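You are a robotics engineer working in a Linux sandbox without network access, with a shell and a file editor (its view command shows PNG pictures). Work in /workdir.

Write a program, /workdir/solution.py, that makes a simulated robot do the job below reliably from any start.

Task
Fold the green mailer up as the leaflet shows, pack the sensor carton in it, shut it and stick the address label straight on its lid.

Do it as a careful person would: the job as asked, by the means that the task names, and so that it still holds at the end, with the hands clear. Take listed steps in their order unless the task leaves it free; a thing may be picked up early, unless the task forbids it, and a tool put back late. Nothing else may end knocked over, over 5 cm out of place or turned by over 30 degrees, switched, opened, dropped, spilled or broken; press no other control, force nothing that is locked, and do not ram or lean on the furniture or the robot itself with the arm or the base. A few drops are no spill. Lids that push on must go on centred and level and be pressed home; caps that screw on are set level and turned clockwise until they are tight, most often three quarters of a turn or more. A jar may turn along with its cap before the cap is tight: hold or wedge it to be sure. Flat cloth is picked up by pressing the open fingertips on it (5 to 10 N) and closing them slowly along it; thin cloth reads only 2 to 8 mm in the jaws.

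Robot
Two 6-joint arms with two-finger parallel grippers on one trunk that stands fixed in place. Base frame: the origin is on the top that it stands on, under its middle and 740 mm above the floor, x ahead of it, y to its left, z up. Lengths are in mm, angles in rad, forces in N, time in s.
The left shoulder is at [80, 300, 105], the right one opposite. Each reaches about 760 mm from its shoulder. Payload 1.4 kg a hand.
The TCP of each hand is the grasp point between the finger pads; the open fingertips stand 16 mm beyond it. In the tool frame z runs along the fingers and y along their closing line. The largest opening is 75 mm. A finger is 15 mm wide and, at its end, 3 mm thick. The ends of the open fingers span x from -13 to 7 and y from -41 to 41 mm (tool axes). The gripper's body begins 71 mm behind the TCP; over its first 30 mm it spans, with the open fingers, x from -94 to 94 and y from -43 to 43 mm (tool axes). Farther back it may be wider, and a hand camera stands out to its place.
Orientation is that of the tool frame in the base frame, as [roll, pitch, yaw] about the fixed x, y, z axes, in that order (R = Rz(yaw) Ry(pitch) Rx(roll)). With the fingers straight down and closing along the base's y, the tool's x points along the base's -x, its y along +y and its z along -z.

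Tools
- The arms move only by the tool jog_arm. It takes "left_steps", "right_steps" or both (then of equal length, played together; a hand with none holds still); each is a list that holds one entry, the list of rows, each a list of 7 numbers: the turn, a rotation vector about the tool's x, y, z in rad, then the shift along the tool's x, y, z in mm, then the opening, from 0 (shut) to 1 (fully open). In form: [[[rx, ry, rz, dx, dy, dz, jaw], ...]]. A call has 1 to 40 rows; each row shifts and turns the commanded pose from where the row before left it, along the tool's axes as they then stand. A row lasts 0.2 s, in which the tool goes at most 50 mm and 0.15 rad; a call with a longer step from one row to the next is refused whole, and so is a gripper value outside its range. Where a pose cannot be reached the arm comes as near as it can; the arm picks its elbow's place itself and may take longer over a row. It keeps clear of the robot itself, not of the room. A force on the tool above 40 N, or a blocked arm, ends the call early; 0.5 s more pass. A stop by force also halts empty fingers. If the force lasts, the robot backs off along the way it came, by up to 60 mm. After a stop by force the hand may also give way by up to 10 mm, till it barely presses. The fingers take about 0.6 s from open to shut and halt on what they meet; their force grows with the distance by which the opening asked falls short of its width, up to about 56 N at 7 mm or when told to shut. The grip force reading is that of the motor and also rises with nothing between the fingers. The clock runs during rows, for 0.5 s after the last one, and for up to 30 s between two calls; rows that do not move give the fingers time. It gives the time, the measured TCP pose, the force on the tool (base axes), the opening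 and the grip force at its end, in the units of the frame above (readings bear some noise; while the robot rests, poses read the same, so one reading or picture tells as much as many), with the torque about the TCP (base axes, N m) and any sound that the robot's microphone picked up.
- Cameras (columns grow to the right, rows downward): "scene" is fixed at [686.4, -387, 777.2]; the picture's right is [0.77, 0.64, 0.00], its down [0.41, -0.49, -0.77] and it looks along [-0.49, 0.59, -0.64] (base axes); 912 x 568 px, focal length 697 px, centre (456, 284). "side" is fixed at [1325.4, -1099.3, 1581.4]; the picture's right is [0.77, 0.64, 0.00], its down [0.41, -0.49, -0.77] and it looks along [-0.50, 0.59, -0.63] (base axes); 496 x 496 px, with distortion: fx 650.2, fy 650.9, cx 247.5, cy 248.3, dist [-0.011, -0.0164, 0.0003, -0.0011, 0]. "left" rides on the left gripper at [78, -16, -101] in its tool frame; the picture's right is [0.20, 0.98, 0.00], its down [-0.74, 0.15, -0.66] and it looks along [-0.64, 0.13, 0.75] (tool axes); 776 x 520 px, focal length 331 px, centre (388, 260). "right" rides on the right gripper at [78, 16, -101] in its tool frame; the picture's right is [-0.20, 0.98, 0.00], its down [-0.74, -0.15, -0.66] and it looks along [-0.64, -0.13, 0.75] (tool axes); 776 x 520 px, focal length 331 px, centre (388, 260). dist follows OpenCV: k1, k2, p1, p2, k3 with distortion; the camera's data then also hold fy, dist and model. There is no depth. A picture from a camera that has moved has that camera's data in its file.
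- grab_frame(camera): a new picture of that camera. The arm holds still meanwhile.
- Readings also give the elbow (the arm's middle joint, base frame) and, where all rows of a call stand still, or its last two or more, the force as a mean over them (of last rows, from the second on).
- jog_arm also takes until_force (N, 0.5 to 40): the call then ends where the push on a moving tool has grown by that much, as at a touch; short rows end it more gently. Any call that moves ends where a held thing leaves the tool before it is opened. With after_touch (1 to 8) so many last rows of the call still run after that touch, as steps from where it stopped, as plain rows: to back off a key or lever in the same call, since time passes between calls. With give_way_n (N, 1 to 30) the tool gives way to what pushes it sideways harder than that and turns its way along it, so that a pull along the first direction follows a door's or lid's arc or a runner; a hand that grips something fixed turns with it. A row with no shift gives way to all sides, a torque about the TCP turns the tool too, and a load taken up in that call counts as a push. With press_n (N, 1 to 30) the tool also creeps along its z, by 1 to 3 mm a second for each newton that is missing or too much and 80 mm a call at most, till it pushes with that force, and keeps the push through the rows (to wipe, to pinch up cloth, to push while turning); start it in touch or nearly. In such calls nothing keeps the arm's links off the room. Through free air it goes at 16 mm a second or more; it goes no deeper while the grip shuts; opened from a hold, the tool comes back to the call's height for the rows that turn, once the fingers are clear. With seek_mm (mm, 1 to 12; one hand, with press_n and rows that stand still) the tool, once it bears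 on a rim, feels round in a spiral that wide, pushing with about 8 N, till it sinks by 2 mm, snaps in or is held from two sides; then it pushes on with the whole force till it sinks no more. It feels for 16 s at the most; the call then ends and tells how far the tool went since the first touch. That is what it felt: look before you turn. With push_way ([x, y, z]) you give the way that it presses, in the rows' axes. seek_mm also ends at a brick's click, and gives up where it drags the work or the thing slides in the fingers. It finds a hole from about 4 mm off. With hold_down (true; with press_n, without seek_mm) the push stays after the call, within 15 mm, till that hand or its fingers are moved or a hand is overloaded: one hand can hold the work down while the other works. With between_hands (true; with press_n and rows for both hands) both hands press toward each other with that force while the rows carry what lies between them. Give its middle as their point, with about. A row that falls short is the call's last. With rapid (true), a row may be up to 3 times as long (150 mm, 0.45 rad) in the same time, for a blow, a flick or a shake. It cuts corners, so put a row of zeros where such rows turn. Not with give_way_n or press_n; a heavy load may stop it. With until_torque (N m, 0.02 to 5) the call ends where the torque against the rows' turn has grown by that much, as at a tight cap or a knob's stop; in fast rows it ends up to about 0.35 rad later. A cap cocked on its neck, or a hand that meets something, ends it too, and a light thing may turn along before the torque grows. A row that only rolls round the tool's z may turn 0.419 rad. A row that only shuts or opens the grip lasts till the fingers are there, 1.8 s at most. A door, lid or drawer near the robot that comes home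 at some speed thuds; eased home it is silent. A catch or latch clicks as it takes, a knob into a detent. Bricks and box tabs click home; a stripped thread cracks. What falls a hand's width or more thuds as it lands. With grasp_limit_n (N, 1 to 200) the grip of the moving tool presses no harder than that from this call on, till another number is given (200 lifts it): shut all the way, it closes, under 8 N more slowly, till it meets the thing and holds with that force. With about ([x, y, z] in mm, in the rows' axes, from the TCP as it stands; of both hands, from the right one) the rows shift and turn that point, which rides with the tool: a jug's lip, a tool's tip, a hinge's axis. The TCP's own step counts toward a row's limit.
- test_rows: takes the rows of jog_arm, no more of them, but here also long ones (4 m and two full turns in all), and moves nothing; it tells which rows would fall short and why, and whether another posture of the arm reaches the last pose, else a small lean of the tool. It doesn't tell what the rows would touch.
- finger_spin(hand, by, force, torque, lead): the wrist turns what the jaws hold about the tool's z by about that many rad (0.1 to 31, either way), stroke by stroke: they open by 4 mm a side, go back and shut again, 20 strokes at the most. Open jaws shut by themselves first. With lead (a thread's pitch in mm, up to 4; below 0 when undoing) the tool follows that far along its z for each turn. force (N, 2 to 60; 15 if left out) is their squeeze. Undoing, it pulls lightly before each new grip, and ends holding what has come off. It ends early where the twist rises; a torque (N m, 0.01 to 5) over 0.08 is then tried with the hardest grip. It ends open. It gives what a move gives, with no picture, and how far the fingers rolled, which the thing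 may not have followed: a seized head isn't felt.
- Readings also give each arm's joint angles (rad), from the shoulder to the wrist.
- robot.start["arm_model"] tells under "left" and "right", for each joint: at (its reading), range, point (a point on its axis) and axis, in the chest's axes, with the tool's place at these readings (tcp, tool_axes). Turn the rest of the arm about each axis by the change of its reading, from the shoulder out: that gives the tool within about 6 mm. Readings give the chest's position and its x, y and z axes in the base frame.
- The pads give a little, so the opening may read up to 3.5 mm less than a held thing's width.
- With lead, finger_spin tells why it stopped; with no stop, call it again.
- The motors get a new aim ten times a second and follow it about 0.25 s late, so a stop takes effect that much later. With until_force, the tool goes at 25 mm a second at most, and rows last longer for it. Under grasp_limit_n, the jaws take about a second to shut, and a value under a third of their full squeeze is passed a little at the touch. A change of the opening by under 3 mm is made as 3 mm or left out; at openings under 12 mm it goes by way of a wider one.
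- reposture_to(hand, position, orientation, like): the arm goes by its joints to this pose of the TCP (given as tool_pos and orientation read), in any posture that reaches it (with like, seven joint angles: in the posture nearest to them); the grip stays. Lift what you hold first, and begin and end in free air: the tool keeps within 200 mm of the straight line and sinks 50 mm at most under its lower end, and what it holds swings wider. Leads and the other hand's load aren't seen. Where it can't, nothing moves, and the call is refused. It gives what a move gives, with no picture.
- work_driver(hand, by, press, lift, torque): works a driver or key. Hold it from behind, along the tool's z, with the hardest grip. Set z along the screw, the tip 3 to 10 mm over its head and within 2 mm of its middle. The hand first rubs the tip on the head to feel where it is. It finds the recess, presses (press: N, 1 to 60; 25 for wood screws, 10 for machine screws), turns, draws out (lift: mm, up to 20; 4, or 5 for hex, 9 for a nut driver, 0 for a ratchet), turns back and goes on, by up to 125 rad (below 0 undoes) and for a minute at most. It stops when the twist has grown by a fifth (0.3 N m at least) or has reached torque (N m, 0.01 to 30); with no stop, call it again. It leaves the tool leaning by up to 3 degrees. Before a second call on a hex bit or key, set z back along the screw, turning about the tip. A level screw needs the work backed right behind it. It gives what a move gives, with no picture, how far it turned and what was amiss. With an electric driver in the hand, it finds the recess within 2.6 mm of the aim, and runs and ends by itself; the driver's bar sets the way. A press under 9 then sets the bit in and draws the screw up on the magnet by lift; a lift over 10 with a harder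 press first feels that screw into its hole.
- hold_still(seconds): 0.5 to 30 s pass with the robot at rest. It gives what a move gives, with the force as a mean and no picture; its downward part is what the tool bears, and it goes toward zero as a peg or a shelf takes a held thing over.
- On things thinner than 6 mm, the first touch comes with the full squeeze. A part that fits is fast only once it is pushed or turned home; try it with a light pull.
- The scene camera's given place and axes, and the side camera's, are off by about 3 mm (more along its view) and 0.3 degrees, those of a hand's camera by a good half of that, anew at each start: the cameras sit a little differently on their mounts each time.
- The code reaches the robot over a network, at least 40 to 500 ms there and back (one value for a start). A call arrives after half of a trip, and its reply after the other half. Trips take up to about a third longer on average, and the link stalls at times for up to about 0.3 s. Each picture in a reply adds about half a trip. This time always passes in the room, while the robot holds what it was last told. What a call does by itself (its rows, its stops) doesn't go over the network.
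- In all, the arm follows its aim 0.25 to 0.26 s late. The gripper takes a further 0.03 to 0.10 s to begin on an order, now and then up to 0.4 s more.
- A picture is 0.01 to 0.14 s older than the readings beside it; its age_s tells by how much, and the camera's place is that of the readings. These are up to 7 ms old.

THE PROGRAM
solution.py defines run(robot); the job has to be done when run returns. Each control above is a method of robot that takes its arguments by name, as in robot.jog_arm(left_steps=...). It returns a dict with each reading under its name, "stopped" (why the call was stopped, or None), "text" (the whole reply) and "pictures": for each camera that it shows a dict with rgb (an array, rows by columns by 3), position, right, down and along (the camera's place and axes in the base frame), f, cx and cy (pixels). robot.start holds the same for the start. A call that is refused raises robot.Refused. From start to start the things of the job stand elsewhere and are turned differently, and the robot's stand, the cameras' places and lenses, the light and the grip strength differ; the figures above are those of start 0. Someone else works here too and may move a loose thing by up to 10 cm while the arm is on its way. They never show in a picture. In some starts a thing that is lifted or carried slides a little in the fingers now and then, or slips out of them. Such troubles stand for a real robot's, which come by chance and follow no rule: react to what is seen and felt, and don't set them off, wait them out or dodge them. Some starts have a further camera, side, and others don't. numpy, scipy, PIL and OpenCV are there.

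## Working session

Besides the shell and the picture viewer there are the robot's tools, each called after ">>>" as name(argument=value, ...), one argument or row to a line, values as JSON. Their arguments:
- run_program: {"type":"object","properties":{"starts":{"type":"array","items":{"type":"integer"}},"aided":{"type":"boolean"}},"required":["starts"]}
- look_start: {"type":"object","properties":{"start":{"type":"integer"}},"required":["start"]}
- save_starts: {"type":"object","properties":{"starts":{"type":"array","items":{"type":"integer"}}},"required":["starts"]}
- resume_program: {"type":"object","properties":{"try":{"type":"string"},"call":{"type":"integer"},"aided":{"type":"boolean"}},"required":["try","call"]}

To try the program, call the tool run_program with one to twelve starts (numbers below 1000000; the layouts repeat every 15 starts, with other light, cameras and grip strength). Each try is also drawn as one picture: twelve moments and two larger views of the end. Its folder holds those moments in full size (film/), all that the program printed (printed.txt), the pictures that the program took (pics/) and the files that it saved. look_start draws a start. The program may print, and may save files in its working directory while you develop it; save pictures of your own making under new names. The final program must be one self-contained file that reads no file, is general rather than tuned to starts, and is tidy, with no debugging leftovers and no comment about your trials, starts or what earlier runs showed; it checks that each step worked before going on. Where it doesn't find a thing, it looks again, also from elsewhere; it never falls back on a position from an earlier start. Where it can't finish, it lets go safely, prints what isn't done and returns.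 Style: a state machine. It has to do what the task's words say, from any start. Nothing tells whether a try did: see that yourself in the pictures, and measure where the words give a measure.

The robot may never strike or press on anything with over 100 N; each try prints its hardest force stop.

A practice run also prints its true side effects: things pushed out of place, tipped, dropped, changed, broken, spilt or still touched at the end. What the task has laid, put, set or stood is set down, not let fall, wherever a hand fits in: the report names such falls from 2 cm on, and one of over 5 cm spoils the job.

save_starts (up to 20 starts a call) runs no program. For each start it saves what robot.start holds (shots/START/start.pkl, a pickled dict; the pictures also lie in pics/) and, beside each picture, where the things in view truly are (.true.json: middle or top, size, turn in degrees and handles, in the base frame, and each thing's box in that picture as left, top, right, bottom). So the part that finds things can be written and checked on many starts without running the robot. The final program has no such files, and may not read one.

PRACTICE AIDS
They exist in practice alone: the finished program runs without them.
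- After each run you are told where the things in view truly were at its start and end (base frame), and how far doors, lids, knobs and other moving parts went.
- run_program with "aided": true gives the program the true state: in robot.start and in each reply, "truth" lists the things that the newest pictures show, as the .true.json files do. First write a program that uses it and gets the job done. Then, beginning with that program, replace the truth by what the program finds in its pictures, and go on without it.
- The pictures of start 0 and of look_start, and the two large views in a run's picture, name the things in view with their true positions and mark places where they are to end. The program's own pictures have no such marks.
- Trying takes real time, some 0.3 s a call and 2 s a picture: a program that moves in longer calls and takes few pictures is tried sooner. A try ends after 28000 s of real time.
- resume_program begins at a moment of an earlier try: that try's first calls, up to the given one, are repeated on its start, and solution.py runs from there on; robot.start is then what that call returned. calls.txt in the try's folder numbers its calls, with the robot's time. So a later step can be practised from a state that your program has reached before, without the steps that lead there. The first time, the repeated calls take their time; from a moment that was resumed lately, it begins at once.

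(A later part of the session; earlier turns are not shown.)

```bash
cd /workdir; cat src/a_geom.py; cat src/g_job.py; cat dev/dj.py dev/exp.py
```

```text
import cv2
import numpy as np
from scipy.ndimage import map_coordinates
from scipy.spatial import ConvexHull, cKDTree
from scipy.spatial.transform import Rotation

LEFT, RIGHT = "left", "right"
HANDS = (LEFT, RIGHT)
X, Y, Z = np.eye(3)


# ---------------------------------------------------------------- geometry

def vec(*v):
    return np.array(v, float)


def unit(v):
    return np.asarray(v, float) / np.linalg.norm(v)


def sin(degrees):
    return np.sin(np.radians(degrees))


def cos(degrees):
    return np.cos(np.radians(degrees))


def cross(a, b):
    return vec(a[1] * b[2] - a[2] * b[1], a[2] * b[0] - a[0] * b[2], a[0] * b[1] - a[1] * b[0])


def rotv(v):
    return cv2.Rodrigues(np.asarray(v, float))[0]


def logv(R):
    return Rotation.from_matrix(R).as_rotvec()


def rot(axis, degrees):
    return rotv(np.asarray(axis, float) * np.radians(degrees))


def frame(p=(0, 0, 0), R=np.eye(3), blank=np.eye(4)):
    T = blank.copy()
    T[:3, :3], T[:3, 3] = R, p
    return T


def inv(T):
    return frame(-T[:3, :3].T @ T[:3, 3], T[:3, :3].T)


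def apply(T, points):
    return np.asarray(points, float) @ T[:3, :3].T + T[:3, 3]


def turn_about(point, axis, degrees):
    R = rot(axis, degrees)
    return frame(point - R @ point, R)


def blend(A, B, t):
    R = A[:3, :3] @ rotv(t * logv(A[:3, :3].T @ B[:3, :3]))
    return frame(A[:3, 3] * (1 - t) + B[:3, 3] * t, R)


def orthonormal(M):
    u, _, vt = np.linalg.svd(M)
    return u @ vt


def attitude(along, camera_side):
    """Tool axes with the fingers pointing `along` and the camera toward `camera_side`."""
    z = unit(along)
    x = unit(camera_side - z * (z @ camera_side))
    return np.array([x, cross(z, x), z]).T


def aimed(heading, pitch, roll):
    """Tool axes with the fingers toward `heading`, `pitch` under the level; the camera is on top at roll 0."""
    return rot(Z, heading) @ rot(Y, 90 + pitch) @ rot(Z, 180 + roll)


def placed(point, R, tool_point):
    """The tool pose with axes R that puts `tool_point` (tool frame) at `point`."""
    return frame(np.asarray(point, float) - R @ np.asarray(tool_point, float), R)


def cuboid(xs, ys, zs):
    return np.array([(x, y, z) for x in xs for y in ys for z in zs], float)


def block(low, high):
    """Points all over the walls and the top of an upright block."""
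    grid = cuboid(*(np.linspace(a, b, int((b - a) / 12) + 2) for a, b in zip(low, high)))
    return grid[np.isclose(grid, high).any(1) | np.isclose(grid, low)[:, :2].any(1)]


# ---------------------------------------------------------------- the arms

JOINTS = [0, 1, 3, 4, 5, 6]
SERVO_STIFFNESS = vec(80, 80, 80, 10, 10, 10)  # N m / rad
TIP = vec(-3, 0, 16)                           # middle of the fingertips, tool frame
BALL = np.array([unit(p) for p in cuboid((-1, 0, 1), (-1, 0, 1), (-1, 0, 1)) if p.any()])


class Arm:
    """Kinematics of one arm, in terms of its readings."""

    def __init__(self, start, hand):
        model, chest = start["arm_model"][hand], vec(*start["chest position"])
        self.home = np.array(model["at"])[JOINTS]
        self.limits = np.array(model["range"])[JOINTS]
        self.points = np.array(model["point"])[JOINTS] + chest
        self.axes = np.array([unit(a) for a in np.array(model["axis"])[JOINTS]])
        self.tool = frame(model["tcp"] + chest, orthonormal(np.array(model["tool_axes"]).T))
        self.camera_y = -18 if hand == LEFT else 18
        self.parts = {}
        self.limits[1, 0] = -0.9    # the upper arm doesn't lean far back
        self.limits[2] = 0.35, 2.8  # the elbow is neither straight nor folded onto the arm
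        wrist = self.points[5] + self.axes[5] * ((self.points[4] - self.points[5]) @ self.axes[5])
        self.wrist = apply(inv(self.tool), wrist)
        self.radial, self.across = np.cross(self.axes[1], Z), np.cross(self.axes[5], self.axes[4])
        self.plane = [self.flat(point) for point in (*self.points[1:4], wrist)]

    def chain(self, q):
        """The tool pose, and a point on and the direction of each joint's axis."""
        T, points, axes = np.eye(4), [], []
        for p, a, d in zip(self.points, self.axes, q - self.home):
            points.append(apply(T, p))
            axes.append(T[:3, :3] @ a)
            R = rotv(a * d)
            T = T @ frame(p - R @ p, R)
        return T @ self.tool, np.array(points), np.array(axes)

    def pose(self, q):
        return self.chain(q)[0]

    def jacobian(self, q):
        T, points, axes = self.chain(q)
        return T, np.vstack([np.cross(axes, T[:3, 3] - points).T, axes.T])

    def flat(self, point):
        """A place in the arm's plane at its home readings, as reach + 1j * height."""
        return (point - self.points[0]) @ self.radial + 1j * point[2]

    def solve(self, T):
        """The joint angles for pose T, stops aside; None if it is too far."""
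        wrist = apply(T, self.wrist) - self.points[0]
        swing = np.angle((wrist[0] + 1j * wrist[1]) / (self.radial[0] + 1j * self.radial[1]))
        R = rotv(-swing * Z) @ T[:3, :3] @ self.tool[:3, :3].T
        now, home = R @ self.axes[5], self.axes[5]
        yaw = np.arcsin(home @ self.axes[1]) - np.arcsin(np.clip(now @ self.axes[1], -1, 1))
        yaw *= np.sign(self.across @ self.axes[1])
        pitch = -np.angle((now @ self.radial + 1j * now[2]) / (home @ self.radial + 1j * home[2]))
        shoulder, elbow, knuckle, rest = self.plane
        goal = (np.hypot(*wrist[:2]) + 1j * (wrist[2] + self.points[0][2])
                - (rest - knuckle) * np.exp(-1j * pitch) - shoulder)
        upper, fore = elbow - shoulder, knuckle - elbow
        cosine = (abs(goal) ** 2 + abs(upper) ** 2 - abs(fore) ** 2) / (2 * abs(goal) * abs(upper))
        if abs(cosine) > 1:
            return None
        raised = goal / abs(goal) * abs(upper) * np.exp(1j * np.arccos(cosine))
        first, second = -np.angle(raised / upper), -np.angle((goal - raised) / fore)
        rolled = (rotv(pitch * self.axes[1]) @ rotv(yaw * self.axes[4])).T @ R @ self.axes[4]
        roll = np.arctan2(rolled @ self.across, rolled @ self.axes[4])
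        turns = vec(swing * self.axes[0][2], first, second - first, pitch - second, yaw, roll)
        middle = self.limits.mean(1)
        return middle + (self.home + turns - middle + np.pi) % (2 * np.pi) - np.pi

    def margin(self, q):
        """The least distance of the joints from their stops."""
        return -np.inf if q is None else np.minimum(q - self.limits[:, 0], self.limits[:, 1] - q).min()

    def weight_torques(self, q):
        """Rough torques (N m) that the arm's own weight puts on its joints."""
        T, P, axes = self.chain(q)
        places = np.array([(P[1] + P[2]) / 2, (P[2] + P[3]) / 2, P[3], P[4], P[5], apply(T, (-44, 0, -90))])
        masses, borne_by = vec(1.4, 1.0, 0.4, 0.4, 0.4, 0.7), vec(1, 2, 3, 3, 4, 5)
        borne = masses * (borne_by >= np.arange(6)[:, None])
        levers = borne @ places - borne.sum(1)[:, None] * P
        return 9.8e-3 * (levers[:, 0] * axes[:, 1] - levers[:, 1] * axes[:, 0])

    def hand_parts(self, gap):
        """The convex bodies (tool frame) that cover the two fingers, the rail, the motor and the camera."""
        gap = round(gap)
        if gap not in self.parts:
            tip = np.array([(4, 0, 16), (-9, 0, 16), (4, 3, 16), (-9, 3, 16), (5, 0, -17), (-40, 0, -17),
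                            (5, 8, -17), (-40, 8, -17)], float) + (0, gap / 2, 0)
            root = np.array([(5, 0, -17), (-40, 0, -17), (5, 8, -17), (-40, 8, -17), (5, -2, -52), (5, 27, -42),
                             (-108, -2, -52), (-108, 34, -44)], float) + (0, gap / 2, 0)
            half, mirror = max(56, gap / 2 + 45), (1, -1, 1)
            self.parts[gap] = [Body(points) for points in (
                tip, tip * mirror, root, root * mirror, cuboid((-100, 5), (-half, half), (-82, -50)),
                cuboid((-76, -16), (-30, 30), (-215, -82)), cuboid((-16, 80), (-24, 24), (-124, -108)),
                BALL * 22 + (86, self.camera_y, -111))]
        return self.parts[gap]

    def links(self, joint_points, joint_axes):
        """The foot, the links and the wrist's motor as capsules: two ends and a radius each."""
        P = joint_points
        return [(P[0] * (1, 1, 0) + 30 * Z, P[1], 52), (P[1], P[2], 48), (P[2], P[3], 68), (P[3], P[5], 48),
                (P[4], P[4] + 28 * joint_axes[4], 38)]


class Body:
    """A convex body."""

    def __init__(self, points):
        hull = ConvexHull(points)
        self.corners, self.planes = points[hull.vertices], np.unique(hull.equations.round(4), axis=0)
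        pairs = self.corners[:, None], self.corners[None]
        spots = np.vstack([(pairs[0] * t + pairs[1] * (1 - t)).reshape(-1, 3) for t in (0, 0.2, 0.4)])
        self.cloud = np.vstack([self.corners, spots[np.unique((spots / 16).round(), axis=0, return_index=True)[1]]])

    def distance(self, points):
        return (points @ self.planes[:, :3].T + self.planes[:, 3]).max(1).min()


def capsule_distance(points, a, b, radius):
    along = np.clip((points - a) @ (b - a) / ((b - a) @ (b - a)), 0, 1)
    return np.linalg.norm(points - a - along[:, None] * (b - a), axis=1).min() - radius


# ---------------------------------------------------------------- the mailer
# Mailer frame: origin on the table under the middle of the base, x toward the front wall, z up.
# Sides are named by the sign of y.

CARD = 3.0
HALF_DEPTH, HALF_WIDTH = 56.5, 88.0
WALL = 58.0
SIDES = (1, -1)


class Panel:
    """One stiff panel of the blank; it folds upward about its crease."""

    def __init__(self, parent, crease, outward, corners, cut):
        self.parent = parent
        self.crease = vec(*crease, CARD / 2)
        self.outward = vec(*outward, 0)
        self.axis = np.cross(self.outward, Z)
        self.corners = np.array(corners, float)
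        self.length = ((self.corners - crease) @ outward).max()
        self.stiffness = 0.031 * np.ptp(self.corners @ self.axis[:2])  # N mm / degree
        hull = cv2.convexHull(self.corners.astype(np.float32))[:, 0].astype(float)
        edges = np.roll(hull, -1, 0) - hull
        inward = np.c_[-edges[:, 1], edges[:, 0]] / np.linalg.norm(edges, axis=1)[:, None]
        self.fence = inward, (inward * hull).sum(1)
        low, high = hull.min(0), hull.max(0)
        grid = cuboid(np.arange(low[0], high[0], 12), np.arange(low[1], high[1], 12), [0])[:, :2]
        rim = [a + e * t for a, e in zip(hull, edges) for t in np.arange(0, 1, 7 / np.linalg.norm(e))]
        cloud = np.vstack([grid[self.depth_inside(grid) > 4], rim])
        self.cloud = np.c_[cloud, np.full(len(cloud), CARD / 2)]
        self.faces = [np.c_[hull, np.full(len(hull), z)] for z in (0, CARD)]
        self.slab = np.vstack(self.faces)
        cuts, outline = self.along([np.array(line, float) for line in cut]), self.along([np.vstack([hull, hull[0]])])
        if len(cuts):
            outline = outline[cKDTree(cuts[:, :3]).query(outline[:, :3])[0] > 4]
        self.spots, self.normals = np.hsplit(np.vstack([cuts, outline]), 2)
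        self.cut = np.arange(len(self.spots)) < len(cuts)

    def along(self, lines):
        """Spots on these lines of the panel's rim, each followed by its outward normal."""
        rows = [np.zeros((0, 6))]
        for a, b in (pair for line in lines for pair in zip(line, line[1:])):
            count, normal = int(np.linalg.norm(b - a) / 4), unit((b - a)[::-1] * (1, -1))
            normal *= np.sign(normal @ (a - self.corners.mean(0)))
            rows += [np.r_[a + (b - a) * (i + 0.5) / count, 0, normal, 0] for i in range(count)]
        return np.vstack(rows)

    def depth_inside(self, xy):
        return (xy @ self.fence[0].T - self.fence[1]).min(-1)


def make_panels():
    def both(half):
        return half + [(u, -v) for u, v in half[::-1]]

    def each(*lines):
        return [[(u, s * v) for u, v in line] for line in lines for s in SIDES]

    tuck = [(-225, 73.3), (-258, 72.6), (-267.4, 69.2), (-273.2, 63), (-276.5, 55)]
    panels = {
        "base": Panel(None, (0, 0), (1, 0), both([(-56.5, 88), (56.5, 88)]),
                      each([(19, 80.0), (41, 80.0)], [(-19, 80.0), (-41, 80.0)])),
        "front": Panel("base", (56.5, 0), (1, 0), both([(56.5, 85), (114.5, 85)]),
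                       each([(114.5, 12), (114.5, 84)])),
        "back": Panel("base", (-56.5, 0), (-1, 0), both([(-56.5, 85), (-115, 85)]), []),
        "lid": Panel("back", (-115, 0), (-1, 0), both([(-115, 77), (-225, 77)]), []),
        "tuck": Panel("lid", (-225, 0), (-1, 0), both(tuck), [both(tuck)]),
    }
    for s in SIDES:
        def side(points):
            return [(u, s * v) for u, v in points]

        for wall, f in (("front", 1), ("back", -1)):
            ear = side([(f * u, v) for u, v in
                        [(112.5, 85), (111, 113), (97, 138), (63.5, 138), (60.5, 135), (60, 85)]])
            panels[wall + " ear", s] = Panel(wall, (0, s * 85), (0, s), ear, [ear])
        outer = side([(58.2, 88), (58.2, 146.4), (-58.2, 146.4), (-58.2, 88)])
        panels["outer", s] = Panel("base", (0, s * 88), (0, s), outer, [outer[:2], outer[2:]])
        panels["top", s] = Panel(("outer", s), (0, s * 146.4), (0, s),
                                 side([(54, 146.4), (54, 153), (-54, 153), (-54, 146.4)]), [])
        inner = side([(54, 153), (51.1, 209.6), (-51.1, 209.6), (-54, 153)])
        panels["inner", s] = Panel(("top", s), (0, s * 153), (0, s), inner,
                                   [side([(54, 153), (51.1, 209.6), (41, 209.6)]), side([(19, 209.6), (-19, 209.6)]),
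                                    side([(-41, 209.6), (-51.1, 209.6), (-54, 153)])])
        wing = side([(-218.3, 77), (-201.3, 126.7), (-164, 126.7), (-155, 121.5), (-142.6, 113), (-128.8, 101),
                     (-118.6, 85.3), (-117, 77)])
        panels["wing", s] = Panel("lid", (0, s * 77), (0, s), wing, [wing[:-1]])
    return panels


PANELS = make_panels()
CREASES = list(PANELS)[1:]


def hangs_on(name, crease):
    return name is not None and (name == crease or hangs_on(PANELS[name].parent, crease))


CARRIES = {crease: np.array([hangs_on(name, crease) for name in PANELS]) for crease in CREASES}


def panel_frames(base, angles):
    """For each panel the motion that takes it from the flat blank to where it is."""
    frames = {"base": base}
    for name in CREASES:
        panel = PANELS[name]
        frames[name] = frames[panel.parent] @ turn_about(panel.crease, panel.axis, angles[name])
    return frames


def panels_hit(frames, eye, points):
    """For each panel, how far along the rays from `eye` (1 = at `points`) it is met; inf for a miss."""
    hits = []
    for name, T in frames.items():
        start, rays = apply(inv(T), eye), T[:3, :3].T @ (points - eye).T
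        face = CARD if start[2] > CARD / 2 else 0.0
        t = (face - start[2]) / np.where(np.abs(rays[2]) < 1e-9, 1e-9, rays[2])
        inward, limits = PANELS[name].fence
        inside = (inward @ (start[:2, None] + rays[:2] * t) > limits[:, None]).all(0)
        hits.append(np.where(inside & (t > 0), t, np.inf))
    return np.array(hits)
from f_label import *
from collections import Counter


# ---------------------------------------------------------------- the job

MOST_VISITS = 18    # to one state
MOST_FAILURES = 4   # in one state


class Job(Labeller):
    """The state machine. A state checks how things stand, does one step and names the state that comes next."""

    def survey(self):
        """find the table's edge, the mailer, the carton and the label"""
        self.views = [self.view("scene")]
        self.table_edge = find_table_edge(self.views[0])
        if self.tracker.search_blank(self.views[0]) < 0.35 or not self.tracker.update(self.views):
            raise Failed("did not find the mailer")
        sightings = []
        for what, finder, note in (("the carton", find_carton, self.note_carton),
                                   ("the label", find_label, self.note_label)):
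            place, view = self.seek(what, finder)
            note(place)
            sightings.append((view, finder, note))
        self.floor = 0.0
        self.calibrate(LEFT, 4)
        self.calibrate(RIGHT, 3)
        for view, finder, note in sightings:
            self.tracker.locate(view)
            place, sure = finder(view)
            if sure:
                note(place)
        return self.lift_front

    def lift_front(self):
        """lift the front wall"""
        if self.tracker.angle("front") > 28:
            return self.turn_round
        places = [across for across in (0, -25, 25, -45, 45) if 16 < self.overhang(across) < 46]
        if places:
            self.pinch_up(places)
        else:
            self.slide((30 - self.overhang(0)) * X)
        return self.lift_front

    def turn_round(self):
        """turn the mailer's front toward the robot"""
        goal = vec(self.table_edge - 95, 70, -180)
        if (np.abs(self.tracker["base"] - goal) < (40, 50, 18)).all():
            return self.stand_front
        self.drag(goal)
        return self.turn_round

    def stand_front(self):
        """fold the front wall"""
        if self.tracker.angle("front") > 70:
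            return self.stand_back
        self.fold_front(142)
        return self.stand_front

    def held_for(self, side):
        """Whether the other hand holds the mailer for work on this side; if not, it takes hold."""
        holder = WORKER[-side]
        if holder in self.holding:
            return True
        self.take(holder, vec(self.table_edge - 62, side * (50 + 2 * max(0, 380 - self.table_edge)), -180))
        return False

    def stand_back(self):
        """fold the back wall"""
        back = self.tracker.angle("back")
        if back > 68:
            return self.fold_ears
        if self.held_for(1):
            if back < 35:
                self.raise_back(RIGHT, 85)
            else:
                self.fold_back(RIGHT, 146)
        return self.stand_back

    def fold_ears(self):
        """fold the ears in"""
        for side, ear in product(SIDES, ("back ear", "front ear")):
            if self.tracker.angle((ear, side)) < 55:
                if self.held_for(side):
                    self.fold_ear((ear, side), 148)
                return self.fold_ears
        return self.lock_sides

    def lock_sides(self):
        """roll the side walls over and click them home"""
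        for side in (-1, 1):
            if ("inner", side) not in self.tracker.fixed:
                if min(self.tracker.angle((ear, side)) for ear in ("back ear", "front ear")) < 45:
                    return self.fold_ears
                if self.tracker.angle(("outer", side)) < 18:
                    self.tip_over(side, 52)
                elif self.held_for(side):
                    if self.tracker.angle("back") < 78:
                        self.fold_back(WORKER[side], 93)
                    else:
                        self.roll_side(side)
                return self.lock_sides
        self.expect({"front": 89, "back": 90}, 1, 0)
        self.tracker.fixed |= {"front", "back"}
        return self.pack_carton

    def pack_carton(self):
        """pack the carton"""
        if self.holding:
            self.carry_to(self.station(0))
        place, _ = self.seek("the carton", find_carton)
        if (np.abs(apply(inv(self.tracker.base()), (*place[:2], 0))[:2]) < 30).all():
            return self.fold_flaps
        self.riders.clear()
        self.note_carton(place)
        if np.abs(self.tracker["base"] - self.station(0)).max() > 25:
            self.take(LEFT, self.station(0))
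        else:
            self.pack()
        return self.pack_carton

    def fold_flaps(self):
        """fold the lid's flaps and lead them in"""
        self.crease_wings(RIGHT)
        self.lean_lid(LEFT)
        self.shut_lid(RIGHT, self.fold_tuck(RIGHT))
        return self.press_home

    def press_home(self):
        """press the lid home"""
        if self.tracker.angle("lid") > 85:
            return self.stick_label
        self.press_lid()
        return self.press_home

    def stick_label(self):
        """stick the label on the lid"""
        self.views = [view for view in [self.view_from_above(self.label[:3, 3], (170, 230))] if view] or self.views
        self.note_label(self.seek("the label", find_label)[0])
        self.lay(self.peel())
        return self.press_label

    def press_label(self):
        """press the label on"""
        self.rub_down()
        return self.clear_hands

    def clear_hands(self):
        """take the hands away"""
        self.withdraw()

    def withdraw(self):
        """Let go of everything and park the arms."""
        for hand in HANDS:
            if hand not in self.holding and Obstacles(self, hand).room(*self.where(hand)) < 12:
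                self.draw_off(hand, max(24, self.gap(hand)), 45)
        self.release()
        for hand in HANDS * 2:
            with suppress(Failed):
                self.park(hand)

    def recover(self):
        """Get clear and see anew how things stand."""
        self.withdraw()
        self.tracker.loosen("base", [12, 12, 6])
        for name in set(CREASES) - self.tracker.fixed:
            self.tracker.loosen(name, 8 if abs(self.tracker.angle(name)) > 5 else 1)
        for hand in HANDS:
            with suppress(Failed):
                self.calibrate(hand, 1)

    def work(self):
        state, visits, failures = self.survey, Counter(), Counter()
        while state:
            self.trace_state(state)
            visits[state.__name__] += 1
            if visits[state.__name__] > MOST_VISITS or failures[state.__name__] >= MOST_FAILURES:
                self.withdraw()
                print("Not done: could not %s, nor do what comes after that." % state.__doc__)
                return
            try:
                state = state()
            except (Failed, self.robot.Refused) as trouble:
                print("Trying again to %s: %s." % (state.__doc__, trouble))
                failures[state.__name__] += 1
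                self.recover()
        print("Done.")


def run(robot):
    Job(robot).work()
from h import *
import d_fold,e_pack,f_label,g_job,traceback,copy,builtins
from g_job import *
class Prox(Proxy):
    def __getattr__(s,n):
        f=Proxy.__getattr__(s,n)
        def g(**a):
            r=f(**a)
            if n=='grab_frame': s.log[-1]['pic']={k:v for k,v in s.log[-1]['pic'].items() if k!='rgb'}
            return r
        return g
def rel(p,name):
    t=p.truth.get(name)
    if not t: return ''
    b=p.base(); return f"{name.split()[1]} {apply(inv(level(b)),t['centre'])} yaw {(t['yaw']-b[2]+180)%360-180:.0f} tilt {t['tilt']} z {t.get('foot_top_z')}"
class Dev:
    resume=None; stop=None
    def trace(s,tag,h=None,d=None):
        if d is not None: tag+=' '+''.join(str(d).replace('np.float64','').replace('array','').replace('np.','').replace('.,',',').split())[:70]
        if h: T=inv(s.tracker.base())@s.pose(h); print(f"  {tag} {h[0]} {apply(T,TIP)} F{vec(*s.readings[h+'_contact_force']).round()} gap {s.gap(h):.1f}/{s.readings[h+'_gripper_force']:.0f}",end=' ')
        else: print(' ',tag,end=' ')
        if s.robot.dry or not s.robot.truth: print()
        else: s.robot.ang()
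    def trace_state(s,state):
        p=s.robot; name=state.__name__
        if s.resume: return
        print(f"== {name} call {p.calls} t {s.readings['t']:.0f} cpu {time.process_time():.0f}",*([rel(p,'sensor carton')] if name in('pack_carton','fold_flaps','clear_hands') and p.truth else []),*([rel(p,'address label')] if name in('press_label','clear_hands') and p.truth else []),flush=True)
        if not p.dry:
            d={k:v for k,v in s.__dict__.items() if k not in('robot','readings','arms','views','cks','stop','resume')}
            s.cks[p.calls]=pickle.dumps(dict(d=d,state=name,model=p.start['arm_model'],truth=p.truth,r={k:v for k,v in s.readings.items() if k!='pictures'}))
        if name==s.stop: raise Stop()
    def survey(s):
        """find the table's edge, the mailer, the carton and the label"""
        if s.resume: name,s.resume=s.resume,None; return getattr(s,name)
        r=super().survey(); T=s.robot.truth
        if T and not s.robot.dry: print('  edge',s.table_edge,'carton err',s.carton[:2,3]-T['sensor carton']['centre'][:2],'label err',s.label[:2,3]-T['address label']['centre'][:2] if 'address label' in T else '?')
        return r
    def seek(s,what,finder):
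        k=len(s.robot.log); place,v=super().seek(what,finder); t=s.robot.truth.get({'the carton':'sensor carton','the label':'address label'}[what])
        print('  found',what,v.camera,'pics',k,len(s.robot.log),place,'true',t and (t['centre'],t['yaw'])); return place,v
    def look(s,*hands,**kw):
        p=s.robot; k=len(p.log); before=pickle.dumps((s.tracker.x,s.tracker.P,s.tracker.fixed,{**s.things},{**s.riders},kw)); t0=time.process_time()
        try: super().look(*hands,**kw)
        finally:
            p.log[k]['before']=before; p.log[k]['n']=len(hands)+1; m=s.tracker.matched; out=''
            if p.truth:
                e={n:s.tracker.angle(n)-a for n,a in p.angles().items() if not(n in s.tracker.fixed and n[0] in('top','inner'))}; d=s.tracker['base']-p.base(); d[2]=(d[2]+180)%360-180
                out=' '.join([f'err {d}',*[f'{ab(n)}{x:+.0f}' for n,x in e.items() if abs(x)>2.5],*[f'[{ab(n)}={s.tracker.angle(n):.0f}]' for n in CREASES if n not in e and n not in s.tracker.fixed and abs(s.tracker.angle(n))>2.5]])+(' BAD' if np.abs(d).max()>7 or max(map(abs,e.values()),default=0)>9 else '')
            else: out=f"{s.tracker['base']} "+' '.join(f'{ab(n)}={s.tracker.angle(n):.0f}' for n in CREASES if n not in s.tracker.fixed and abs(s.tracker.angle(n))>2.5)
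            print('   look',k,''.join(c[0] for c in hands),f'{m[:,1].sum()}/{len(m)} {time.process_time()-t0:.0f}s',out,flush=True)
    def choose(s,what,steps_of,options):
        try: return super().choose(what,steps_of,options)
        except Failed:
            import prim; prim.explain(s,steps_of,options); raise
class Stop(Exception): pass
class J(Dev,Job): pass
def checkpoints(run): return {k:pickle.loads(v) for k,v in pickle.load(open(glob.glob(f'/workdir/runs/{run}*/cks.pkl')[0],'rb')).items()}
def restore(robot,run,call,cls):
    k=checkpoints(run)[call]
    if getattr(robot,'dry',0) is True: robot.load(k['r'],k['model'],k['d']['aim'])
    p=Prox(robot,k['model'],call); p.truth={**k['truth'],**({} if p.dry else p.truth)}; p.start={**k['r'],**p.start}; p.r=p.start
    c=cls(p); c.__dict__.update(k['d']); c.tracker.arms=c.arms; c.resume=k['state']; return c
def main(robot,resume=None,stop=None,cls=J,go=None):
    c=restore(robot,*resume,cls) if resume else cls(Prox(robot)); c.cks={}; c.stop=stop; out=sys.stdout
    if not c.robot.dry: sys.stdout=open('trace.txt','w',buffering=1)
    try: go(c) if go else c.work()
    except Stop: pass
    except Exception: traceback.print_exc(file=sys.stdout)
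    finally:
        sys.stdout=out; c.robot.save()
        if not c.robot.dry: pickle.dump(c.cks,open('cks.pkl','wb')); print(*[l for l in open('trace.txt') if l.startswith(('Done','Not done','Trying','Traceback'))][-4:])
from dj import *
def run(robot): main(robot)
```

```bash
cd /workdir; cat src/c_motion.py
```

```text
from b_vision import *
from itertools import product


# ---------------------------------------------------------------- moving

class Failed(Exception):
    """A step did not work."""


class Crowded(Failed):
    """The robot wants more room between its arms."""


class Step:
    """A true pose of the tool, its opening, and what it is to exert there (N at `point`, N mm).

    For planning it also tells how the mailer will then stand and which panels may be touched.
    """

    def __init__(self, pose, gap=0.0, force=(0, 0, 0), point=TIP, torque=(0, 0, 0), frames=None, touch=()):
        self.pose, self.gap, self.frames, self.touch = pose, gap, frames, touch
        self.force, self.point, self.torque, self.beside = force, point, torque, None

    def wrench(self):
        return np.r_[self.force, cross(self.pose[:3, :3] @ self.point, self.force) + self.torque]


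def paired(steps):
    """The steps that the two hands make at the same time."""
    for hand in HANDS:
        steps[hand].beside = steps[opposite(hand)]
    return steps


class Obstacles:
    """What one arm has to keep clear of."""

    def __init__(self, cell, hand, frames=None, other=None, skip=()):
        self.cell, self.hand, self.arm = cell, hand, cell.arms[hand]
        frames = cell.tracker.frames() if frames is None else frames
        clouds = [apply(frames[name], panel.cloud) for name, panel in PANELS.items() if name not in skip]
        clouds += [cloud for name, cloud in cell.things.items() if name not in skip]
        self.cloud = np.vstack(clouds)
        name = opposite(hand)
        q, gap = other or (cell.where(name) if name in cell.holding else (cell.parking[name], 0))
        tool, points, axes = cell.tracker.true_chain(name, q)
        self.other_links = cell.arms[name].links(points, axes)
        self.other_hand = apply(tool, np.vstack([part.cloud for part in cell.arms[name].hand_parts(gap)]))

    def over_table(self, points):
        return np.maximum(points[..., 2] - self.cell.floor, points[..., 0] - self.cell.table_edge - 5).min()

    def clearances(self, q, gap):
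        """Room (mm) of the fingertips to the things, of the rest of the arm to them, and to the robot."""
        tool, points, axes = self.cell.tracker.true_chain(self.hand, q)
        parts, links = self.arm.hand_parts(gap), self.arm.links(points, axes)
        local = apply(inv(tool), self.cloud)
        local = np.vstack([local[np.abs(local + 90 * Z).max(1) < 170], 999 * Z])
        rooms = [min(part.distance(local) - CARD / 2, self.over_table(apply(tool, part.cloud))) for part in parts]
        rooms += [min(capsule_distance(self.cloud, *link), self.over_table(link[1]) - link[2]) for link in links[1:]]
        corners = apply(tool, np.vstack([part.corners for part in parts[2:]]))
        spine = np.vstack([a + (b - a) * np.linspace(0, 1, 7)[:, None] for a, b, _ in links[2:4]])
        local = apply(inv(tool), self.other_hand)
        other = [part.distance(local) for part in parts]
        other += [capsule_distance(self.other_hand, *link) for link in links[2:]]
        other += [min(capsule_distance(corners, *link), capsule_distance(spine, *link) - 50) for link in self.other_links]
        own = [capsule_distance(corners, *capsule) for capsule in MAST + links[:2]]
        own += [capsule_distance(spine, *capsule) - 50 for capsule in MAST]
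        own += [(points[5] - points[0]) @ cross(axes[1], Z) - 60, corners[:, 0].min() + 50]
        return min(rooms[:2]), min(rooms[2:]), min(min(own) - 5, (min(other) - self.cell.berth) / 2.5)

    def room(self, q, gap):
        return min(self.clearances(q, gap))

    def route(self, start, goal, gap, wanted=18.0):
        """Joint waypoints from start to goal that keep clear, by growing a tree from each end."""
        reach = vec(400, 400, 350, 220, 220, 110)
        ends = [(q, min(wanted, self.room(q, gap) - 1)) for q in (start, goal)]

        def length(a, b):
            return np.linalg.norm((a - b) * reach, axis=-1)

        def clear_up_to(a, b, widening=0.12):
            last, count = a, int(length(a, b) / 14) + 1
            for q in a + (b - a) * (np.arange(1, count + 1) / count)[:, None]:
                need = min([wanted] + [least + widening * length(q, end) for end, least in ends])
                if self.room(q, gap) < need:
                    return last, False
                last = q
            return b, True

        def shortened(way):
            result, at = [], 0
            while at < len(way) - 1:
                at = next((i for i in range(len(way) - 1, at + 1, -1) if clear_up_to(way[at], way[i])[1]), at + 1)
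                result.append(way[at])
            return result

        def drawn_back(q):
            pose = self.arm.pose(q)
            shifts = [-pose[:3, 2] * 45, 45 * Z, 80 * Z - pose[:3, 2] * 40, -pose[:3, 2] * 110]
            ends = [self.arm.solve(frame(shift) @ pose) for shift in shifts]
            return [[q]] + [[q, end] for end in ends if self.arm.margin(end) > 0.03 and clear_up_to(q, end, 0.02)[1]]

        if clear_up_to(start, goal)[1]:
            return [goal]
        trees = [drawn_back(start), drawn_back(goal)]
        for first, second in sorted(product(*trees), key=lambda pair: len(pair[0] + pair[1])):
            if clear_up_to(first[-1], second[-1])[1]:
                return shortened(first + second[::-1])
        random = np.random.default_rng(0)
        low, high = (self.arm.limits + (0.08, -0.08)).T
        for attempt in range(250):
            centre = start + (goal - start) * random.random()
            aim = np.clip(centre + random.standard_normal(6) * (50 + attempt) / reach, low, high)
            ways = []
            for tree in trees if attempt % 2 else trees[::-1]:
                way = tree[length(np.array([way[-1] for way in tree]), aim).argmin()]
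                aim, arrived = clear_up_to(way[-1], aim)
                if aim is way[-1]:
                    break
                tree.append(way + [aim])
                ways.append(tree[-1])
            if len(ways) == 2 and arrived:
                first, second = ways if attempt % 2 else ways[::-1]
                return shortened(first + second[-2::-1])
        if wanted > 5:
            return self.route(start, goal, gap, wanted / 2.2)
        raise Failed("found no free way for the %s arm" % self.hand)


BERTHS = (5, 25, 40, 60)  # mm kept from the other arm; the next is tried when the robot wants more


def opposite(hand):
    return RIGHT if hand == LEFT else LEFT


PARKING = {hand: frame((165, y, 180), attitude(vec(0.1, y / 1900, -1), vec(-1, -y / 250, 0)))
           for hand, y in ((LEFT, 525), (RIGHT, -525))}


class Cell:
    """The robot, moved by true poses, and what is known of the things around it."""

    def __init__(self, robot):
        self.robot, self.readings = robot, robot.start
        self.arms = {hand: Arm(robot.start, hand) for hand in HANDS}
        self.tracker = Tracker(self.arms)
        self.aim = {hand: read_pose(robot.start, hand) for hand in HANDS}
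        self.opening = {hand: self.gap(hand) for hand in HANDS}
        self.berth = BERTHS[0]
        self.correction = {hand: np.zeros(3) for hand in HANDS}
        self.table_edge, self.floor = np.inf, LABEL_HEIGHT
        self.things, self.holding, self.adrift = {}, {}, set()
        self.parking = {hand: self.arms[hand].solve(PARKING[hand]) for hand in HANDS}

    def joints(self, hand):
        return read_joints(self.readings, hand)

    def pose(self, hand):
        return self.tracker.true_pose(self.readings, hand)

    def gap(self, hand):
        return self.readings[hand + "_finger_gap"]

    def where(self, hand):
        return self.joints(hand), self.gap(hand)

    def planned_joints(self, hand, step):
        q = self.arms[hand].solve(step.pose)
        return None if q is None else q - self.tracker[hand, "zero"]

    def rate(self, hand, steps, floor=0.0):
        """The least room (about mm) that these steps (with no hand named: pairs of steps) leave,
        to things, to the robot and to the joints' stops."""
        checked, worst = [], np.inf
        for hand, step in product([hand], steps) if hand else (item for pair in steps for item in pair.items()):
            q = self.planned_joints(hand, step)
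            worst = min(worst, np.degrees(self.arms[hand].margin(q)) - 3)
            if worst < floor:
                return -np.inf
            checked.append((hand, q, step))
        for hand, q, step in checked[::-2] + checked[-2::-2]:
            other = step.beside and (self.planned_joints(opposite(hand), step.beside), step.beside.gap)
            tips, rest, robot = Obstacles(self, hand, step.frames, other, step.touch).clearances(q, step.gap)
            worst = min(worst, max(rest + 2, (rest + 8) / 6), robot)
            if worst < floor:
                return -np.inf
        return worst

    def ranked(self, steps_of, options, count=1, ample=14.0):
        """The best few of options (bonus, hand, details), by the room that `steps_of(*details)` leave plus bonus."""
        found = []
        for bonus, hand, details in sorted(options, key=lambda option: -option[0]):
            bar = found[-1][0] if len(found) == count else -np.inf
            if ample + bonus > bar:
                score = bonus + min(ample, self.rate(hand, steps_of(*details), max(0.0, bar - bonus)))
                if score > bar:
                    found = sorted(found + [(score, hand, details)], key=lambda plan: -plan[0])[:count]
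        return found

    def choose(self, what, steps_of, options):
        for _, hand, details in self.ranked(steps_of, options):
            return hand, details
        raise Failed("found no room to " + what)

    def aims(self, hand, steps):
        """The poses to command for these steps: soft joints need a lead to exert a force."""
        arm, result = self.arms[hand], []
        for step in steps:
            q = self.tracker.joints_for(hand, frame(self.correction[hand]) @ step.pose)
            if q is None:
                raise Failed("the %s arm can't reach a pose" % hand)
            lead = arm.jacobian(q)[1].T @ step.wrench() / 1000 / SERVO_STIFFNESS
            result.append((arm.pose(np.clip(q + lead, *(arm.limits + (0.01, -0.01)).T)), step.gap))
        return result

    def as_rows(self, hand, aims):
        moves = [inv(before) @ pose for (before, _), (pose, _) in zip([(self.aim[hand], 0), *aims], aims)]
        return {hand + "_steps": [[np.r_[logv(move[:3, :3]), move[:3, 3], np.clip(gap / 75, 0, 1)].tolist()
                                   for move, (_, gap) in zip(moves, aims)]]}

    def passes(self, hand, aims):
        """Ask the robot whether it would let the hand go through these aims beside the other arm."""
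        if opposite(hand) not in self.holding and self.parked(opposite(hand)):
            return True
        rows = self.as_rows(hand, aims[::-1 - len(aims) // 40][::-1])
        return "other arm" not in self.robot.test_rows(**rows)["text"]

    def play(self, aims, pace, turn=0.14, **options):
        """Run through the aims of one hand or both, by at most `pace` mm a row. False if it was stopped."""
        rows, last = {hand: [] for hand in aims}, {hand: (self.aim[hand], self.opening[hand]) for hand in aims}
        for index in range(max(map(len, aims.values()))):
            goals = {hand: way[min(index, len(way) - 1)] for hand, way in aims.items()}
            moves = [inv(last[hand][0]) @ goal[0] for hand, goal in goals.items()]
            count = int(max(max(np.linalg.norm(M[:3, 3]) / pace, np.linalg.norm(logv(M[:3, :3])) / turn)
                            for M in moves)) + 1
            for hand, (pose, gap) in goals.items():
                before = last[hand][1] if min(last[hand][1], gap) > 12 else gap
                rows[hand] += [(blend(last[hand][0], pose, t), before * (1 - t) + gap * t)
                               for t in np.arange(1, count + 1) / count]
            last = goals
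        for first in range(0, len(rows[hand]), 40):
            call = {}
            for hand in aims:
                part = rows[hand][first:first + 40]
                call.update(self.as_rows(hand, part))
                self.aim[hand], self.opening[hand] = part[-1]
            self.readings = self.robot.jog_arm(**call, **options)
            astray = [hand for hand in aims
                      if self.readings["stopped"] or hand + " hand out of reach" in self.readings["text"]]
            for hand in astray:
                self.aim[hand] = read_pose(self.readings, hand)
                self.adrift.add(hand)
            if astray:
                return False
        return True

    def anchor(self, hand):
        """After a stop the robot's aim is known only roughly: set it anew, in free air."""
        if hand in self.adrift:
            aim = self.aim[hand]
            self.readings = self.robot.reposture_to(
                hand=hand, position=aim[:3, 3].tolist(), like=self.readings[hand + "_joint angles"],
                orientation=Rotation.from_matrix(aim[:3, :3]).as_euler("xyz").tolist())
            self.adrift.discard(hand)

    def move(self, hand, steps, pace=15, **options):
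        return self.play({hand: self.aims(hand, steps)}, pace, **options)

    def trim(self, hand, step, axes=np.eye(3), times=2):
        """Correct this and the following commands by what the fingertips miss of a step, along the given axes."""
        for _ in range(times):
            miss = axes.T @ axes @ (apply(step.pose, TIP) - apply(self.pose(hand), TIP))
            if np.linalg.norm(miss) < 1.2:
                break
            miss *= min(1, 15 / np.linalg.norm(miss))
            self.correction[hand] += miss
            self.play({hand: [(frame(miss) @ self.aim[hand], self.opening[hand])]}, 10)

    def bear(self, hand, force):
        """Make the fingertips exert a further force where they are."""
        arm = self.arms[hand]
        q = arm.solve(self.aim[hand])
        lead = arm.jacobian(q)[1].T @ Step(self.aim[hand], force=force).wrench() / 1000 / SERVO_STIFFNESS
        self.play({hand: [(arm.pose(q + lead), self.opening[hand])]}, 10)

    def hold_down(self, hand, force, gap):
        """Press down until released; the fingers then open to `gap`."""
        self.holding[hand] = self.aim[hand], gap
        self.bear(hand, -force * Z)

    def release(self):
        while self.holding:
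            hand, (unloaded, gap) = self.holding.popitem()
            self.play({hand: [(unloaded, self.opening[hand])]}, 10)
            self.draw_off(hand, gap, 45)

    def draw_off(self, hand, gap, distance):
        """Open the fingers where they are and draw them back."""
        self.opening[hand], aim = gap, self.aim[hand]
        self.play({hand: [(aim, gap)] * 3 + [(aim @ frame(-distance * Z), gap)]}, 15)

    def set_gap(self, hand, gap, **options):
        self.opening[hand] = gap
        return self.play({hand: [(self.aim[hand], gap)]}, 1, **options)

    def travel(self, hand, pose, gap=0.0):
        """Go through free air to a pose."""
        arm, start = self.arms[hand], self.joints(hand)
        goal = self.tracker.joints_for(hand, pose)
        if goal is None:
            raise Failed("the %s arm can't reach a pose" % hand)
        obstacles = Obstacles(self, hand, other=self.where(opposite(hand)))
        for wanted in (18, 28, 40):
            way, aims = [start] + obstacles.route(start, goal, max(gap, self.gap(hand)), wanted), []
            for a, b in zip(way, way[1:]):
                count = int(np.abs((b - a) * (1.2, 1.2, 1, 1, 1, 1)).max() / 0.11) + 1
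                aims += [(arm.pose(a + (b - a) * t), gap) for t in np.arange(1, count + 1) / count]
            if self.passes(hand, aims):
                break
        else:
            raise Crowded("the %s arm can't get past the other one" % hand)
        self.correction[hand][:] = 0
        if not self.play({hand: aims}, 48, 0.148):
            raise Failed("the %s arm met something on its way" % hand)
        self.anchor(hand)

    def parked(self, hand):
        return np.abs(self.joints(hand) - self.parking[hand]).max() < 0.15

    def park(self, hand):
        if hand not in self.holding and not self.parked(hand):
            self.travel(hand, PARKING[hand])

    def wait(self, seconds):
        self.readings = self.robot.hold_still(seconds=max(0.5, seconds))
```

```bash
cd /workdir; sed -n 1,290p src/d_fold.py
```

```text
from c_motion import *
from contextlib import suppress
from functools import lru_cache, partial


# ---------------------------------------------------------------- working the card

LID_BACK = 8  # degrees by which the lid is kept leaning back
GRIP = 48    # N
EAR_STAGES = (-25, 0, 35, 70, 105, 145)
WORKER = {1: RIGHT, -1: LEFT}
WINGS = {hand: ("wing", side) for side, hand in WORKER.items()}
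LOCKED = {"outer": 90, "top": 86, "inner": 94, "front ear": 90, "back ear": 90}
SPRUNG = {"outer": 51, "top": 50, "inner": 40}
KEEPS = 0.6  # share of a fold that stays after it has been held for some seconds


@lru_cache(maxsize=500)
def frames_at(x, y, yaw, *angles):
    return panel_frames(frame((x, y, 0), rot(Z, yaw)), dict(zip(CREASES, angles)))


class Folder(Cell):
    """Ways to watch the mailer, and to lift, grip, drag and fold its panels."""

    def __init__(self, robot):
        super().__init__(robot)
        self.views, self.riders = [], {}

    def posed(self, folds=(), place=None):
        """The panels' frames with some creases, or the mailer's place, changed."""
        folds = dict(folds)
        return frames_at(*(self.tracker["base"] if place is None else place),
                         *(folds.get(name, self.tracker.angle(name)) for name in CREASES))

    def expect(self, folds=(), sigma=6.0, shift=3.0, place=None):
        """Tell the tracker what a move should have done."""
        for name, angle in dict(folds).items():
            if name not in self.tracker.fixed:
                self.tracker.reset(name, angle, sigma)
        if place is not None:
            self.tracker["base"][:] = place
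        self.tracker.loosen("base", [shift, shift, shift / 2])

    def view(self, camera, covering=()):
        picture = self.robot.grab_frame(camera=camera)["pictures"][camera]
        riders = [apply(self.tracker.base(), corners) for corners in self.riders.values()]
        return self.tracker.prepare(View(camera, picture, self.readings), [*self.things.values(), *riders, *covering])

    def look(self, *hands, covering=()):
        """Bring the tracker up to date with the scene camera and these hands' cameras."""
        self.views = [self.view(camera, covering) for camera in (*hands, "scene")]
        if not self.tracker.update(self.views) and len(self.tracker.matched) >= 60:
            raise Failed("lost sight of the mailer")

    def viewpoints(self, hand, target, distances, steepness):
        """Up to 40 poses, with their joint angles, from which a hand's camera looks down at a point."""
        random, obstacles = np.random.default_rng(0), Obstacles(self, hand, other=self.where(opposite(hand)))
        side, found = 1 if hand == LEFT else -1, []
        eye, gaze = vec(78, -16 * side, -101), unit((-0.35, 0.07 * side, 0.93))
        for first, tilt, second in random.random((1500, 3)) * (360, 50, 360):
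            R = rot(Z, first) @ rot(Y, 180 + tilt) @ rot(Z, second)
            if -(R @ gaze)[2] > sin(steepness) and len(found) < 40:
                pose = placed(target - R @ gaze * random.uniform(*distances), R, eye)
                q = self.arms[hand].solve(pose)
                if self.arms[hand].margin(q) > 0.15 and obstacles.room(q, 0) > 30:
                    found.append((pose, q))
        return found

    def calibrate(self, hand, count):
        """Look at the mailer from several sides, so that the tracker learns the arm's errors."""
        self.park(opposite(hand))
        poses, used = self.viewpoints(hand, apply(self.tracker.base(), -15 * X), (210, 310), 38), [self.joints(hand)]
        for index in range(count if poses else 0):
            gaps = [min(np.linalg.norm((q - old) * (1, 1, 1, 1, 1, 0.6)) for old in used) for _, q in poses]
            pose, q = poses[np.argmax(gaps) if index else np.argmin(gaps)]
            used.append(q)
            self.travel(hand, pose)
            self.look(hand)

    def view_from_above(self, point, distances=(250, 330)):
        """A picture of a point by the nearer hand; None if it can't get there."""
        hand = LEFT if point[1] > 0 else RIGHT
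        self.park(opposite(hand))
        poses = self.viewpoints(hand, point, distances, 65)
        if poses:
            self.travel(hand, min(poses, key=lambda pose: np.abs(pose[1] - self.joints(hand)).max())[0])
            return self.view(hand)

    def seek(self, what, finder):
        """A thing's place and the view that shows it: from the last pictures, else by searching the table."""
        views, spots, tried = list(self.views), list(cuboid((130, 310), range(-520, 521, 208), [0])), []
        while spots:
            for view in views:
                place, sure = finder(view)
                if sure:
                    return place, view
            hint = vec(*place[:2], 0)
            spots.sort(key=lambda spot: np.linalg.norm(spot - hint))
            tried.append(hint if len(tried) < 4 and len(tried) % 2 == 0 else spots.pop(0))
            views = [view for view in [self.view_from_above(tried[-1])] if view]
        raise Failed("did not find " + what)

    def arrive(self, hand, steps):
        first, planned = next(iter(steps)), self.tracker["base"].copy()
        self.travel(hand, first.pose, first.gap)
        self.look(hand)
        if np.abs((self.tracker["base"] - planned) * (1, 1, 2)).max() > 16:
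            raise Failed("the mailer is not where it was")

    def approach(self, what, steps_of, options):
        """Choose a plan for one hand, go to its first step and look from there."""
        try:
            for self.berth in BERTHS:
                hand, details = self.choose(what, steps_of, options)
                self.park(opposite(hand))
                with suppress(Crowded):
                    self.arrive(hand, steps_of(*details))
                    if self.passes(hand, self.aims(hand, [step for step in steps_of(*details) if not step.beside])):
                        self.trace(what, hand, details)
                        return hand, details
            raise Failed("found no room between the arms to " + what)
        finally:
            self.berth = BERTHS[0]

    def slide(self, shift):
        """Draw the flat blank along the table under a fingertip."""
        def steps_of(heading, pitch, roll):
            base, pull = self.tracker.base(), 4 * unit(shift) - 8 * Z
            R = base[:3, :3] @ aimed(heading, pitch, roll)
            down = placed(apply(base, (-35, 0, CARD + 3 * cos(pitch))), R, TIP)
            return [Step(frame(20 * Z - R[:, 2] * 25) @ down), Step(frame(4 * Z) @ down),
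                    *[Step(frame(-2 * Z) @ down, force=-2 * Z)] * 3, Step(down, force=-7 * Z),
                    *(Step(frame(shift * t) @ down, force=pull) for t in (0, 0.65, 1.3))]

        options = [(pitch / 10, hand, (heading, pitch, roll))
                   for hand, heading, pitch, roll in product(HANDS, (0, 90, -90), (90, 70, 50), (0, 180))]
        hand, details = self.approach("slide the blank", steps_of, options)
        self.move(hand, steps_of(*details), 10)
        self.trace("slid", hand)
        pose = self.pose(hand)
        self.move(hand, [Step(pose), Step(frame(20 * Z - pose[:3, 2] * 25) @ pose)], 12)
        self.expect(shift=5 + 0.25 * np.linalg.norm(shift), place=self.tracker["base"] + 0.9 * shift)
        self.look(hand)

    # The front wall is first lifted where it juts over the table's edge: one fingertip presses behind
    # its crease, the other takes its cut edge, and the hand swings about the first.

    def pinch_steps(self, across, swing, flip):
        panel, frames = PANELS["front"], self.posed()
        outward, axis = (frames["base"][:3, :3] @ v for v in (panel.outward, panel.axis))
        R = attitude(-Z, flip * axis)
        side = np.sign(R[:, 1] @ outward)
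        edge = apply(frames["front"], (HALF_DEPTH + WALL, across, CARD / 2))
        behind = min(22.0, 68 - WALL * cos(self.tracker.angle("front")))
        press = apply(frames["base"], (HALF_DEPTH - behind, across, CARD))
        dip = min(0.0, edge[2] - 13.5)

        def step(height, gap, force, turned):
            inner = TIP - side * (gap / 2 + 1.5) * Y
            pose = placed(press - outward * 1.5 + height * Z, rot(axis, turned) @ R, inner)
            return Step(pose, gap, -force * Z, inner, axis * 3 * (turned - dip), frames, ["front"])

        return [step(40 + edge[2], 75, 0, dip), step(5, 75, 0, dip), step(-2, 75, 2, dip), step(0, 75, 18, dip)] + [
            step(0, 67 - 12 * t * t, 18 + 4 * t, dip + (swing - dip) * t) for t in np.linspace(0, 1, 8)] + [
            step(45, 75, 0, swing)]

    def overhang(self, across):
        return apply(self.tracker.base(), (HALF_DEPTH + WALL, across, 0))[0] - self.table_edge

    def pinch_up(self, places):
        options = [(swing / 2, hand, (across, swing, flip))
                   for swing, hand, across, flip in product((45, 38, 31, 24), HANDS, places, SIDES)]
        hand, details = self.approach("lift the front wall", self.pinch_steps, options)
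        steps = self.pinch_steps(*details)
        for step in steps[4:-1]:
            step.gap = 0
        self.move(hand, steps[:2], 20)
        self.trim(hand, steps[1], np.eye(3)[:2], 1)
        self.move(hand, steps[2:3] * 3 + steps[3:4], 6)
        self.trace("pressed", hand)
        self.move(hand, steps[4:5] * 3, 20, grasp_limit_n=9)
        self.trace("pinched", hand)
        self.move(hand, steps[5:-1], 10, turn=0.06)
        self.trace("swung", hand)
        self.wait(4)
        self.move(hand, [Step(steps[-2].pose, 75)], 20)
        self.move(hand, steps[-1:], 20)
        rest = self.tracker.angle("front")
        self.expect({"front": max(rest, 0.5 * rest + 0.8 * details[1])}, 10, 6)
        self.look(hand)

    # A raised panel is gripped by its faces; the fingers may come steeper than it stands.

    def grip_step(self, name, grip, frames, gap=0.0, back=0.0, **load):
        spot, lean, flip = grip
        panel = PANELS[name]
        along, closing = panel.axis * sin(lean) - panel.outward * cos(lean), flip * Z
        R = np.array([cross(closing, along), closing, along]).T
        pose = frames[name] @ placed(vec(*spot, CARD / 2) + panel.outward * back, R, TIP)
        return Step(pose, gap, frames=frames, touch=[name], **load)

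    def grip_depth(self, name, grip):
        return PANELS[name].length - PANELS[name].outward @ (vec(*grip[0], 0) - PANELS[name].crease)

    def scoop_steps(self, name, grip, steep):
        """From clear of the panel's edge to round it, with open fingers that stand at the angle `steep`."""
        depth, spot = self.grip_depth(name, grip), (*grip[0], CARD / 2)
        frames, final = self.posed(), self.posed({name: steep})
        span = depth * sin(steep - self.tracker.angle(name))
        for back in (depth + 12, 0):
            step = self.grip_step(name, grip, final, span + CARD + 16, back)
            step.pose[:3, 3] += apply(frames[name], spot) - apply(final[name], spot) - final[name][:3, 2] * span / 2
            step.frames = frames
            yield step

    def scoop(self, hand, name, grip, steep):
        """The fingers wedge the panel lightly, then bend it to their own angle as they shut."""
        steps = list(self.scoop_steps(name, grip, steep))
        self.move(hand, steps[:1])
        self.trim(hand, steps[0], times=1)
        self.move(hand, steps[1:], 12)
        self.trace("around", hand)
        if steep - self.tracker.angle(name) > 15:
            self.set_gap(hand, 0, grasp_limit_n=8)
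            self.trace("wedged", hand)
        self.move(hand, [self.grip_step(name, grip, self.posed({name: steep}))], 4, grasp_limit_n=GRIP)
        if self.gap(hand) > 3.5:
            self.set_gap(hand, 0)
        self.trace("gripped", hand)
        if not 1 < self.gap(hand) < 6:
            self.let_go(hand, name, grip)
            raise Failed("the fingers missed a panel")
        self.expect({name: steep}, 3, 4)

    def let_go(self, hand, name, grip):
        self.draw_off(hand, 24, (self.grip_depth(name, grip) + 16) / cos(grip[1]))

    def drag_way(self, goal):
        """Places that lead the mailer to the goal, turning it clockwise, clear of the other things."""
        start = self.tracker["base"].copy()
        outline = apply(inv(self.tracker.base()), np.vstack([apply(T, PANELS[name].cloud[::4])
                                                             for name, T in self.posed({"front": 90}).items()]))
        things = cKDTree(np.vstack([*self.things.values(), BALL * 55])[:, :2])
        turn = goal[2] - start[2]
        count = int(max(abs(turn) / 14, np.linalg.norm(goal[:2] - start[:2]) / 30)) + 1
        way = [start]
        for left in range(count, 0, -1):
            plain = way[-1] + (goal - way[-1]) / left
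            turned = (outline @ rot(Z, plain[2]).T)[:, :2]

            def cost(place):
                room = things.query(turned + place[:2], distance_upper_bound=60)[0].min()
                return (np.linalg.norm(place - plain) + 4 * max(0, 30 - room)
                        + 4 * max(0, place[0] + turned[:, 0].mean() - self.table_edge + 35))

            way.append(min(plain + cuboid(range(-30, 31, 10), range(-30, 31, 10), [0]), key=cost)
                       if left > 1 else goal)
        return way

    def front_grips(self, depth):
        return [((HALF_DEPTH + WALL - depth, v), lean, flip)
                for v, lean, flip in product((0, -30, 30, -55, 55), range(-40, 41, 10), SIDES)]

    def drag(self, goal):
        """Grip the front wall and take the mailer toward the goal, as far as one grip allows."""
        way, rest = self.drag_way(goal), self.tracker.angle("front")
        upright = max(rest, 88)
        stages = [self.posed({"front": upright}, place) for place in way]
        settled = max(rest, 0.52 * upright)

        def leaving(grip, end):
            for back in (0, 0, 38):
                step = self.grip_step("front", grip, stages[end], 24 + 0.6 * (upright - settled), back)
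                step.pose[:3, 3] -= stages[end]["front"][:3, 2] * (step.gap - 20) / 2
                yield step

        def steps_of(grip, steep, end):
            yield from self.scoop_steps("front", grip, steep)
            yield from leaving(grip, end)
            yield from (self.grip_step("front", grip, frames) for frames in stages[end::-2])

        options = [(3 * end - extra / 8, hand, (grip, rest + extra, end)) for end, extra, hand, grip
                   in product(range(len(way) - 1, 0, -2), (0, 20, 34, 47), HANDS, self.front_grips(28))
                   if rest + extra <= max(rest, 85)]
        hand, (grip, steep, end) = self.approach("drag the mailer", steps_of, options)
        self.scoop(hand, "front", grip, steep)
        raising = [self.posed({"front": angle}) for angle in np.linspace(steep, upright, 4)[1:]]
        self.move(hand, [self.grip_step("front", grip, frames, force=-Z) for frames in raising + stages[1:end + 1]], 16)
        self.trim(hand, self.grip_step("front", grip, stages[end]), np.eye(3)[:2], 1)
```

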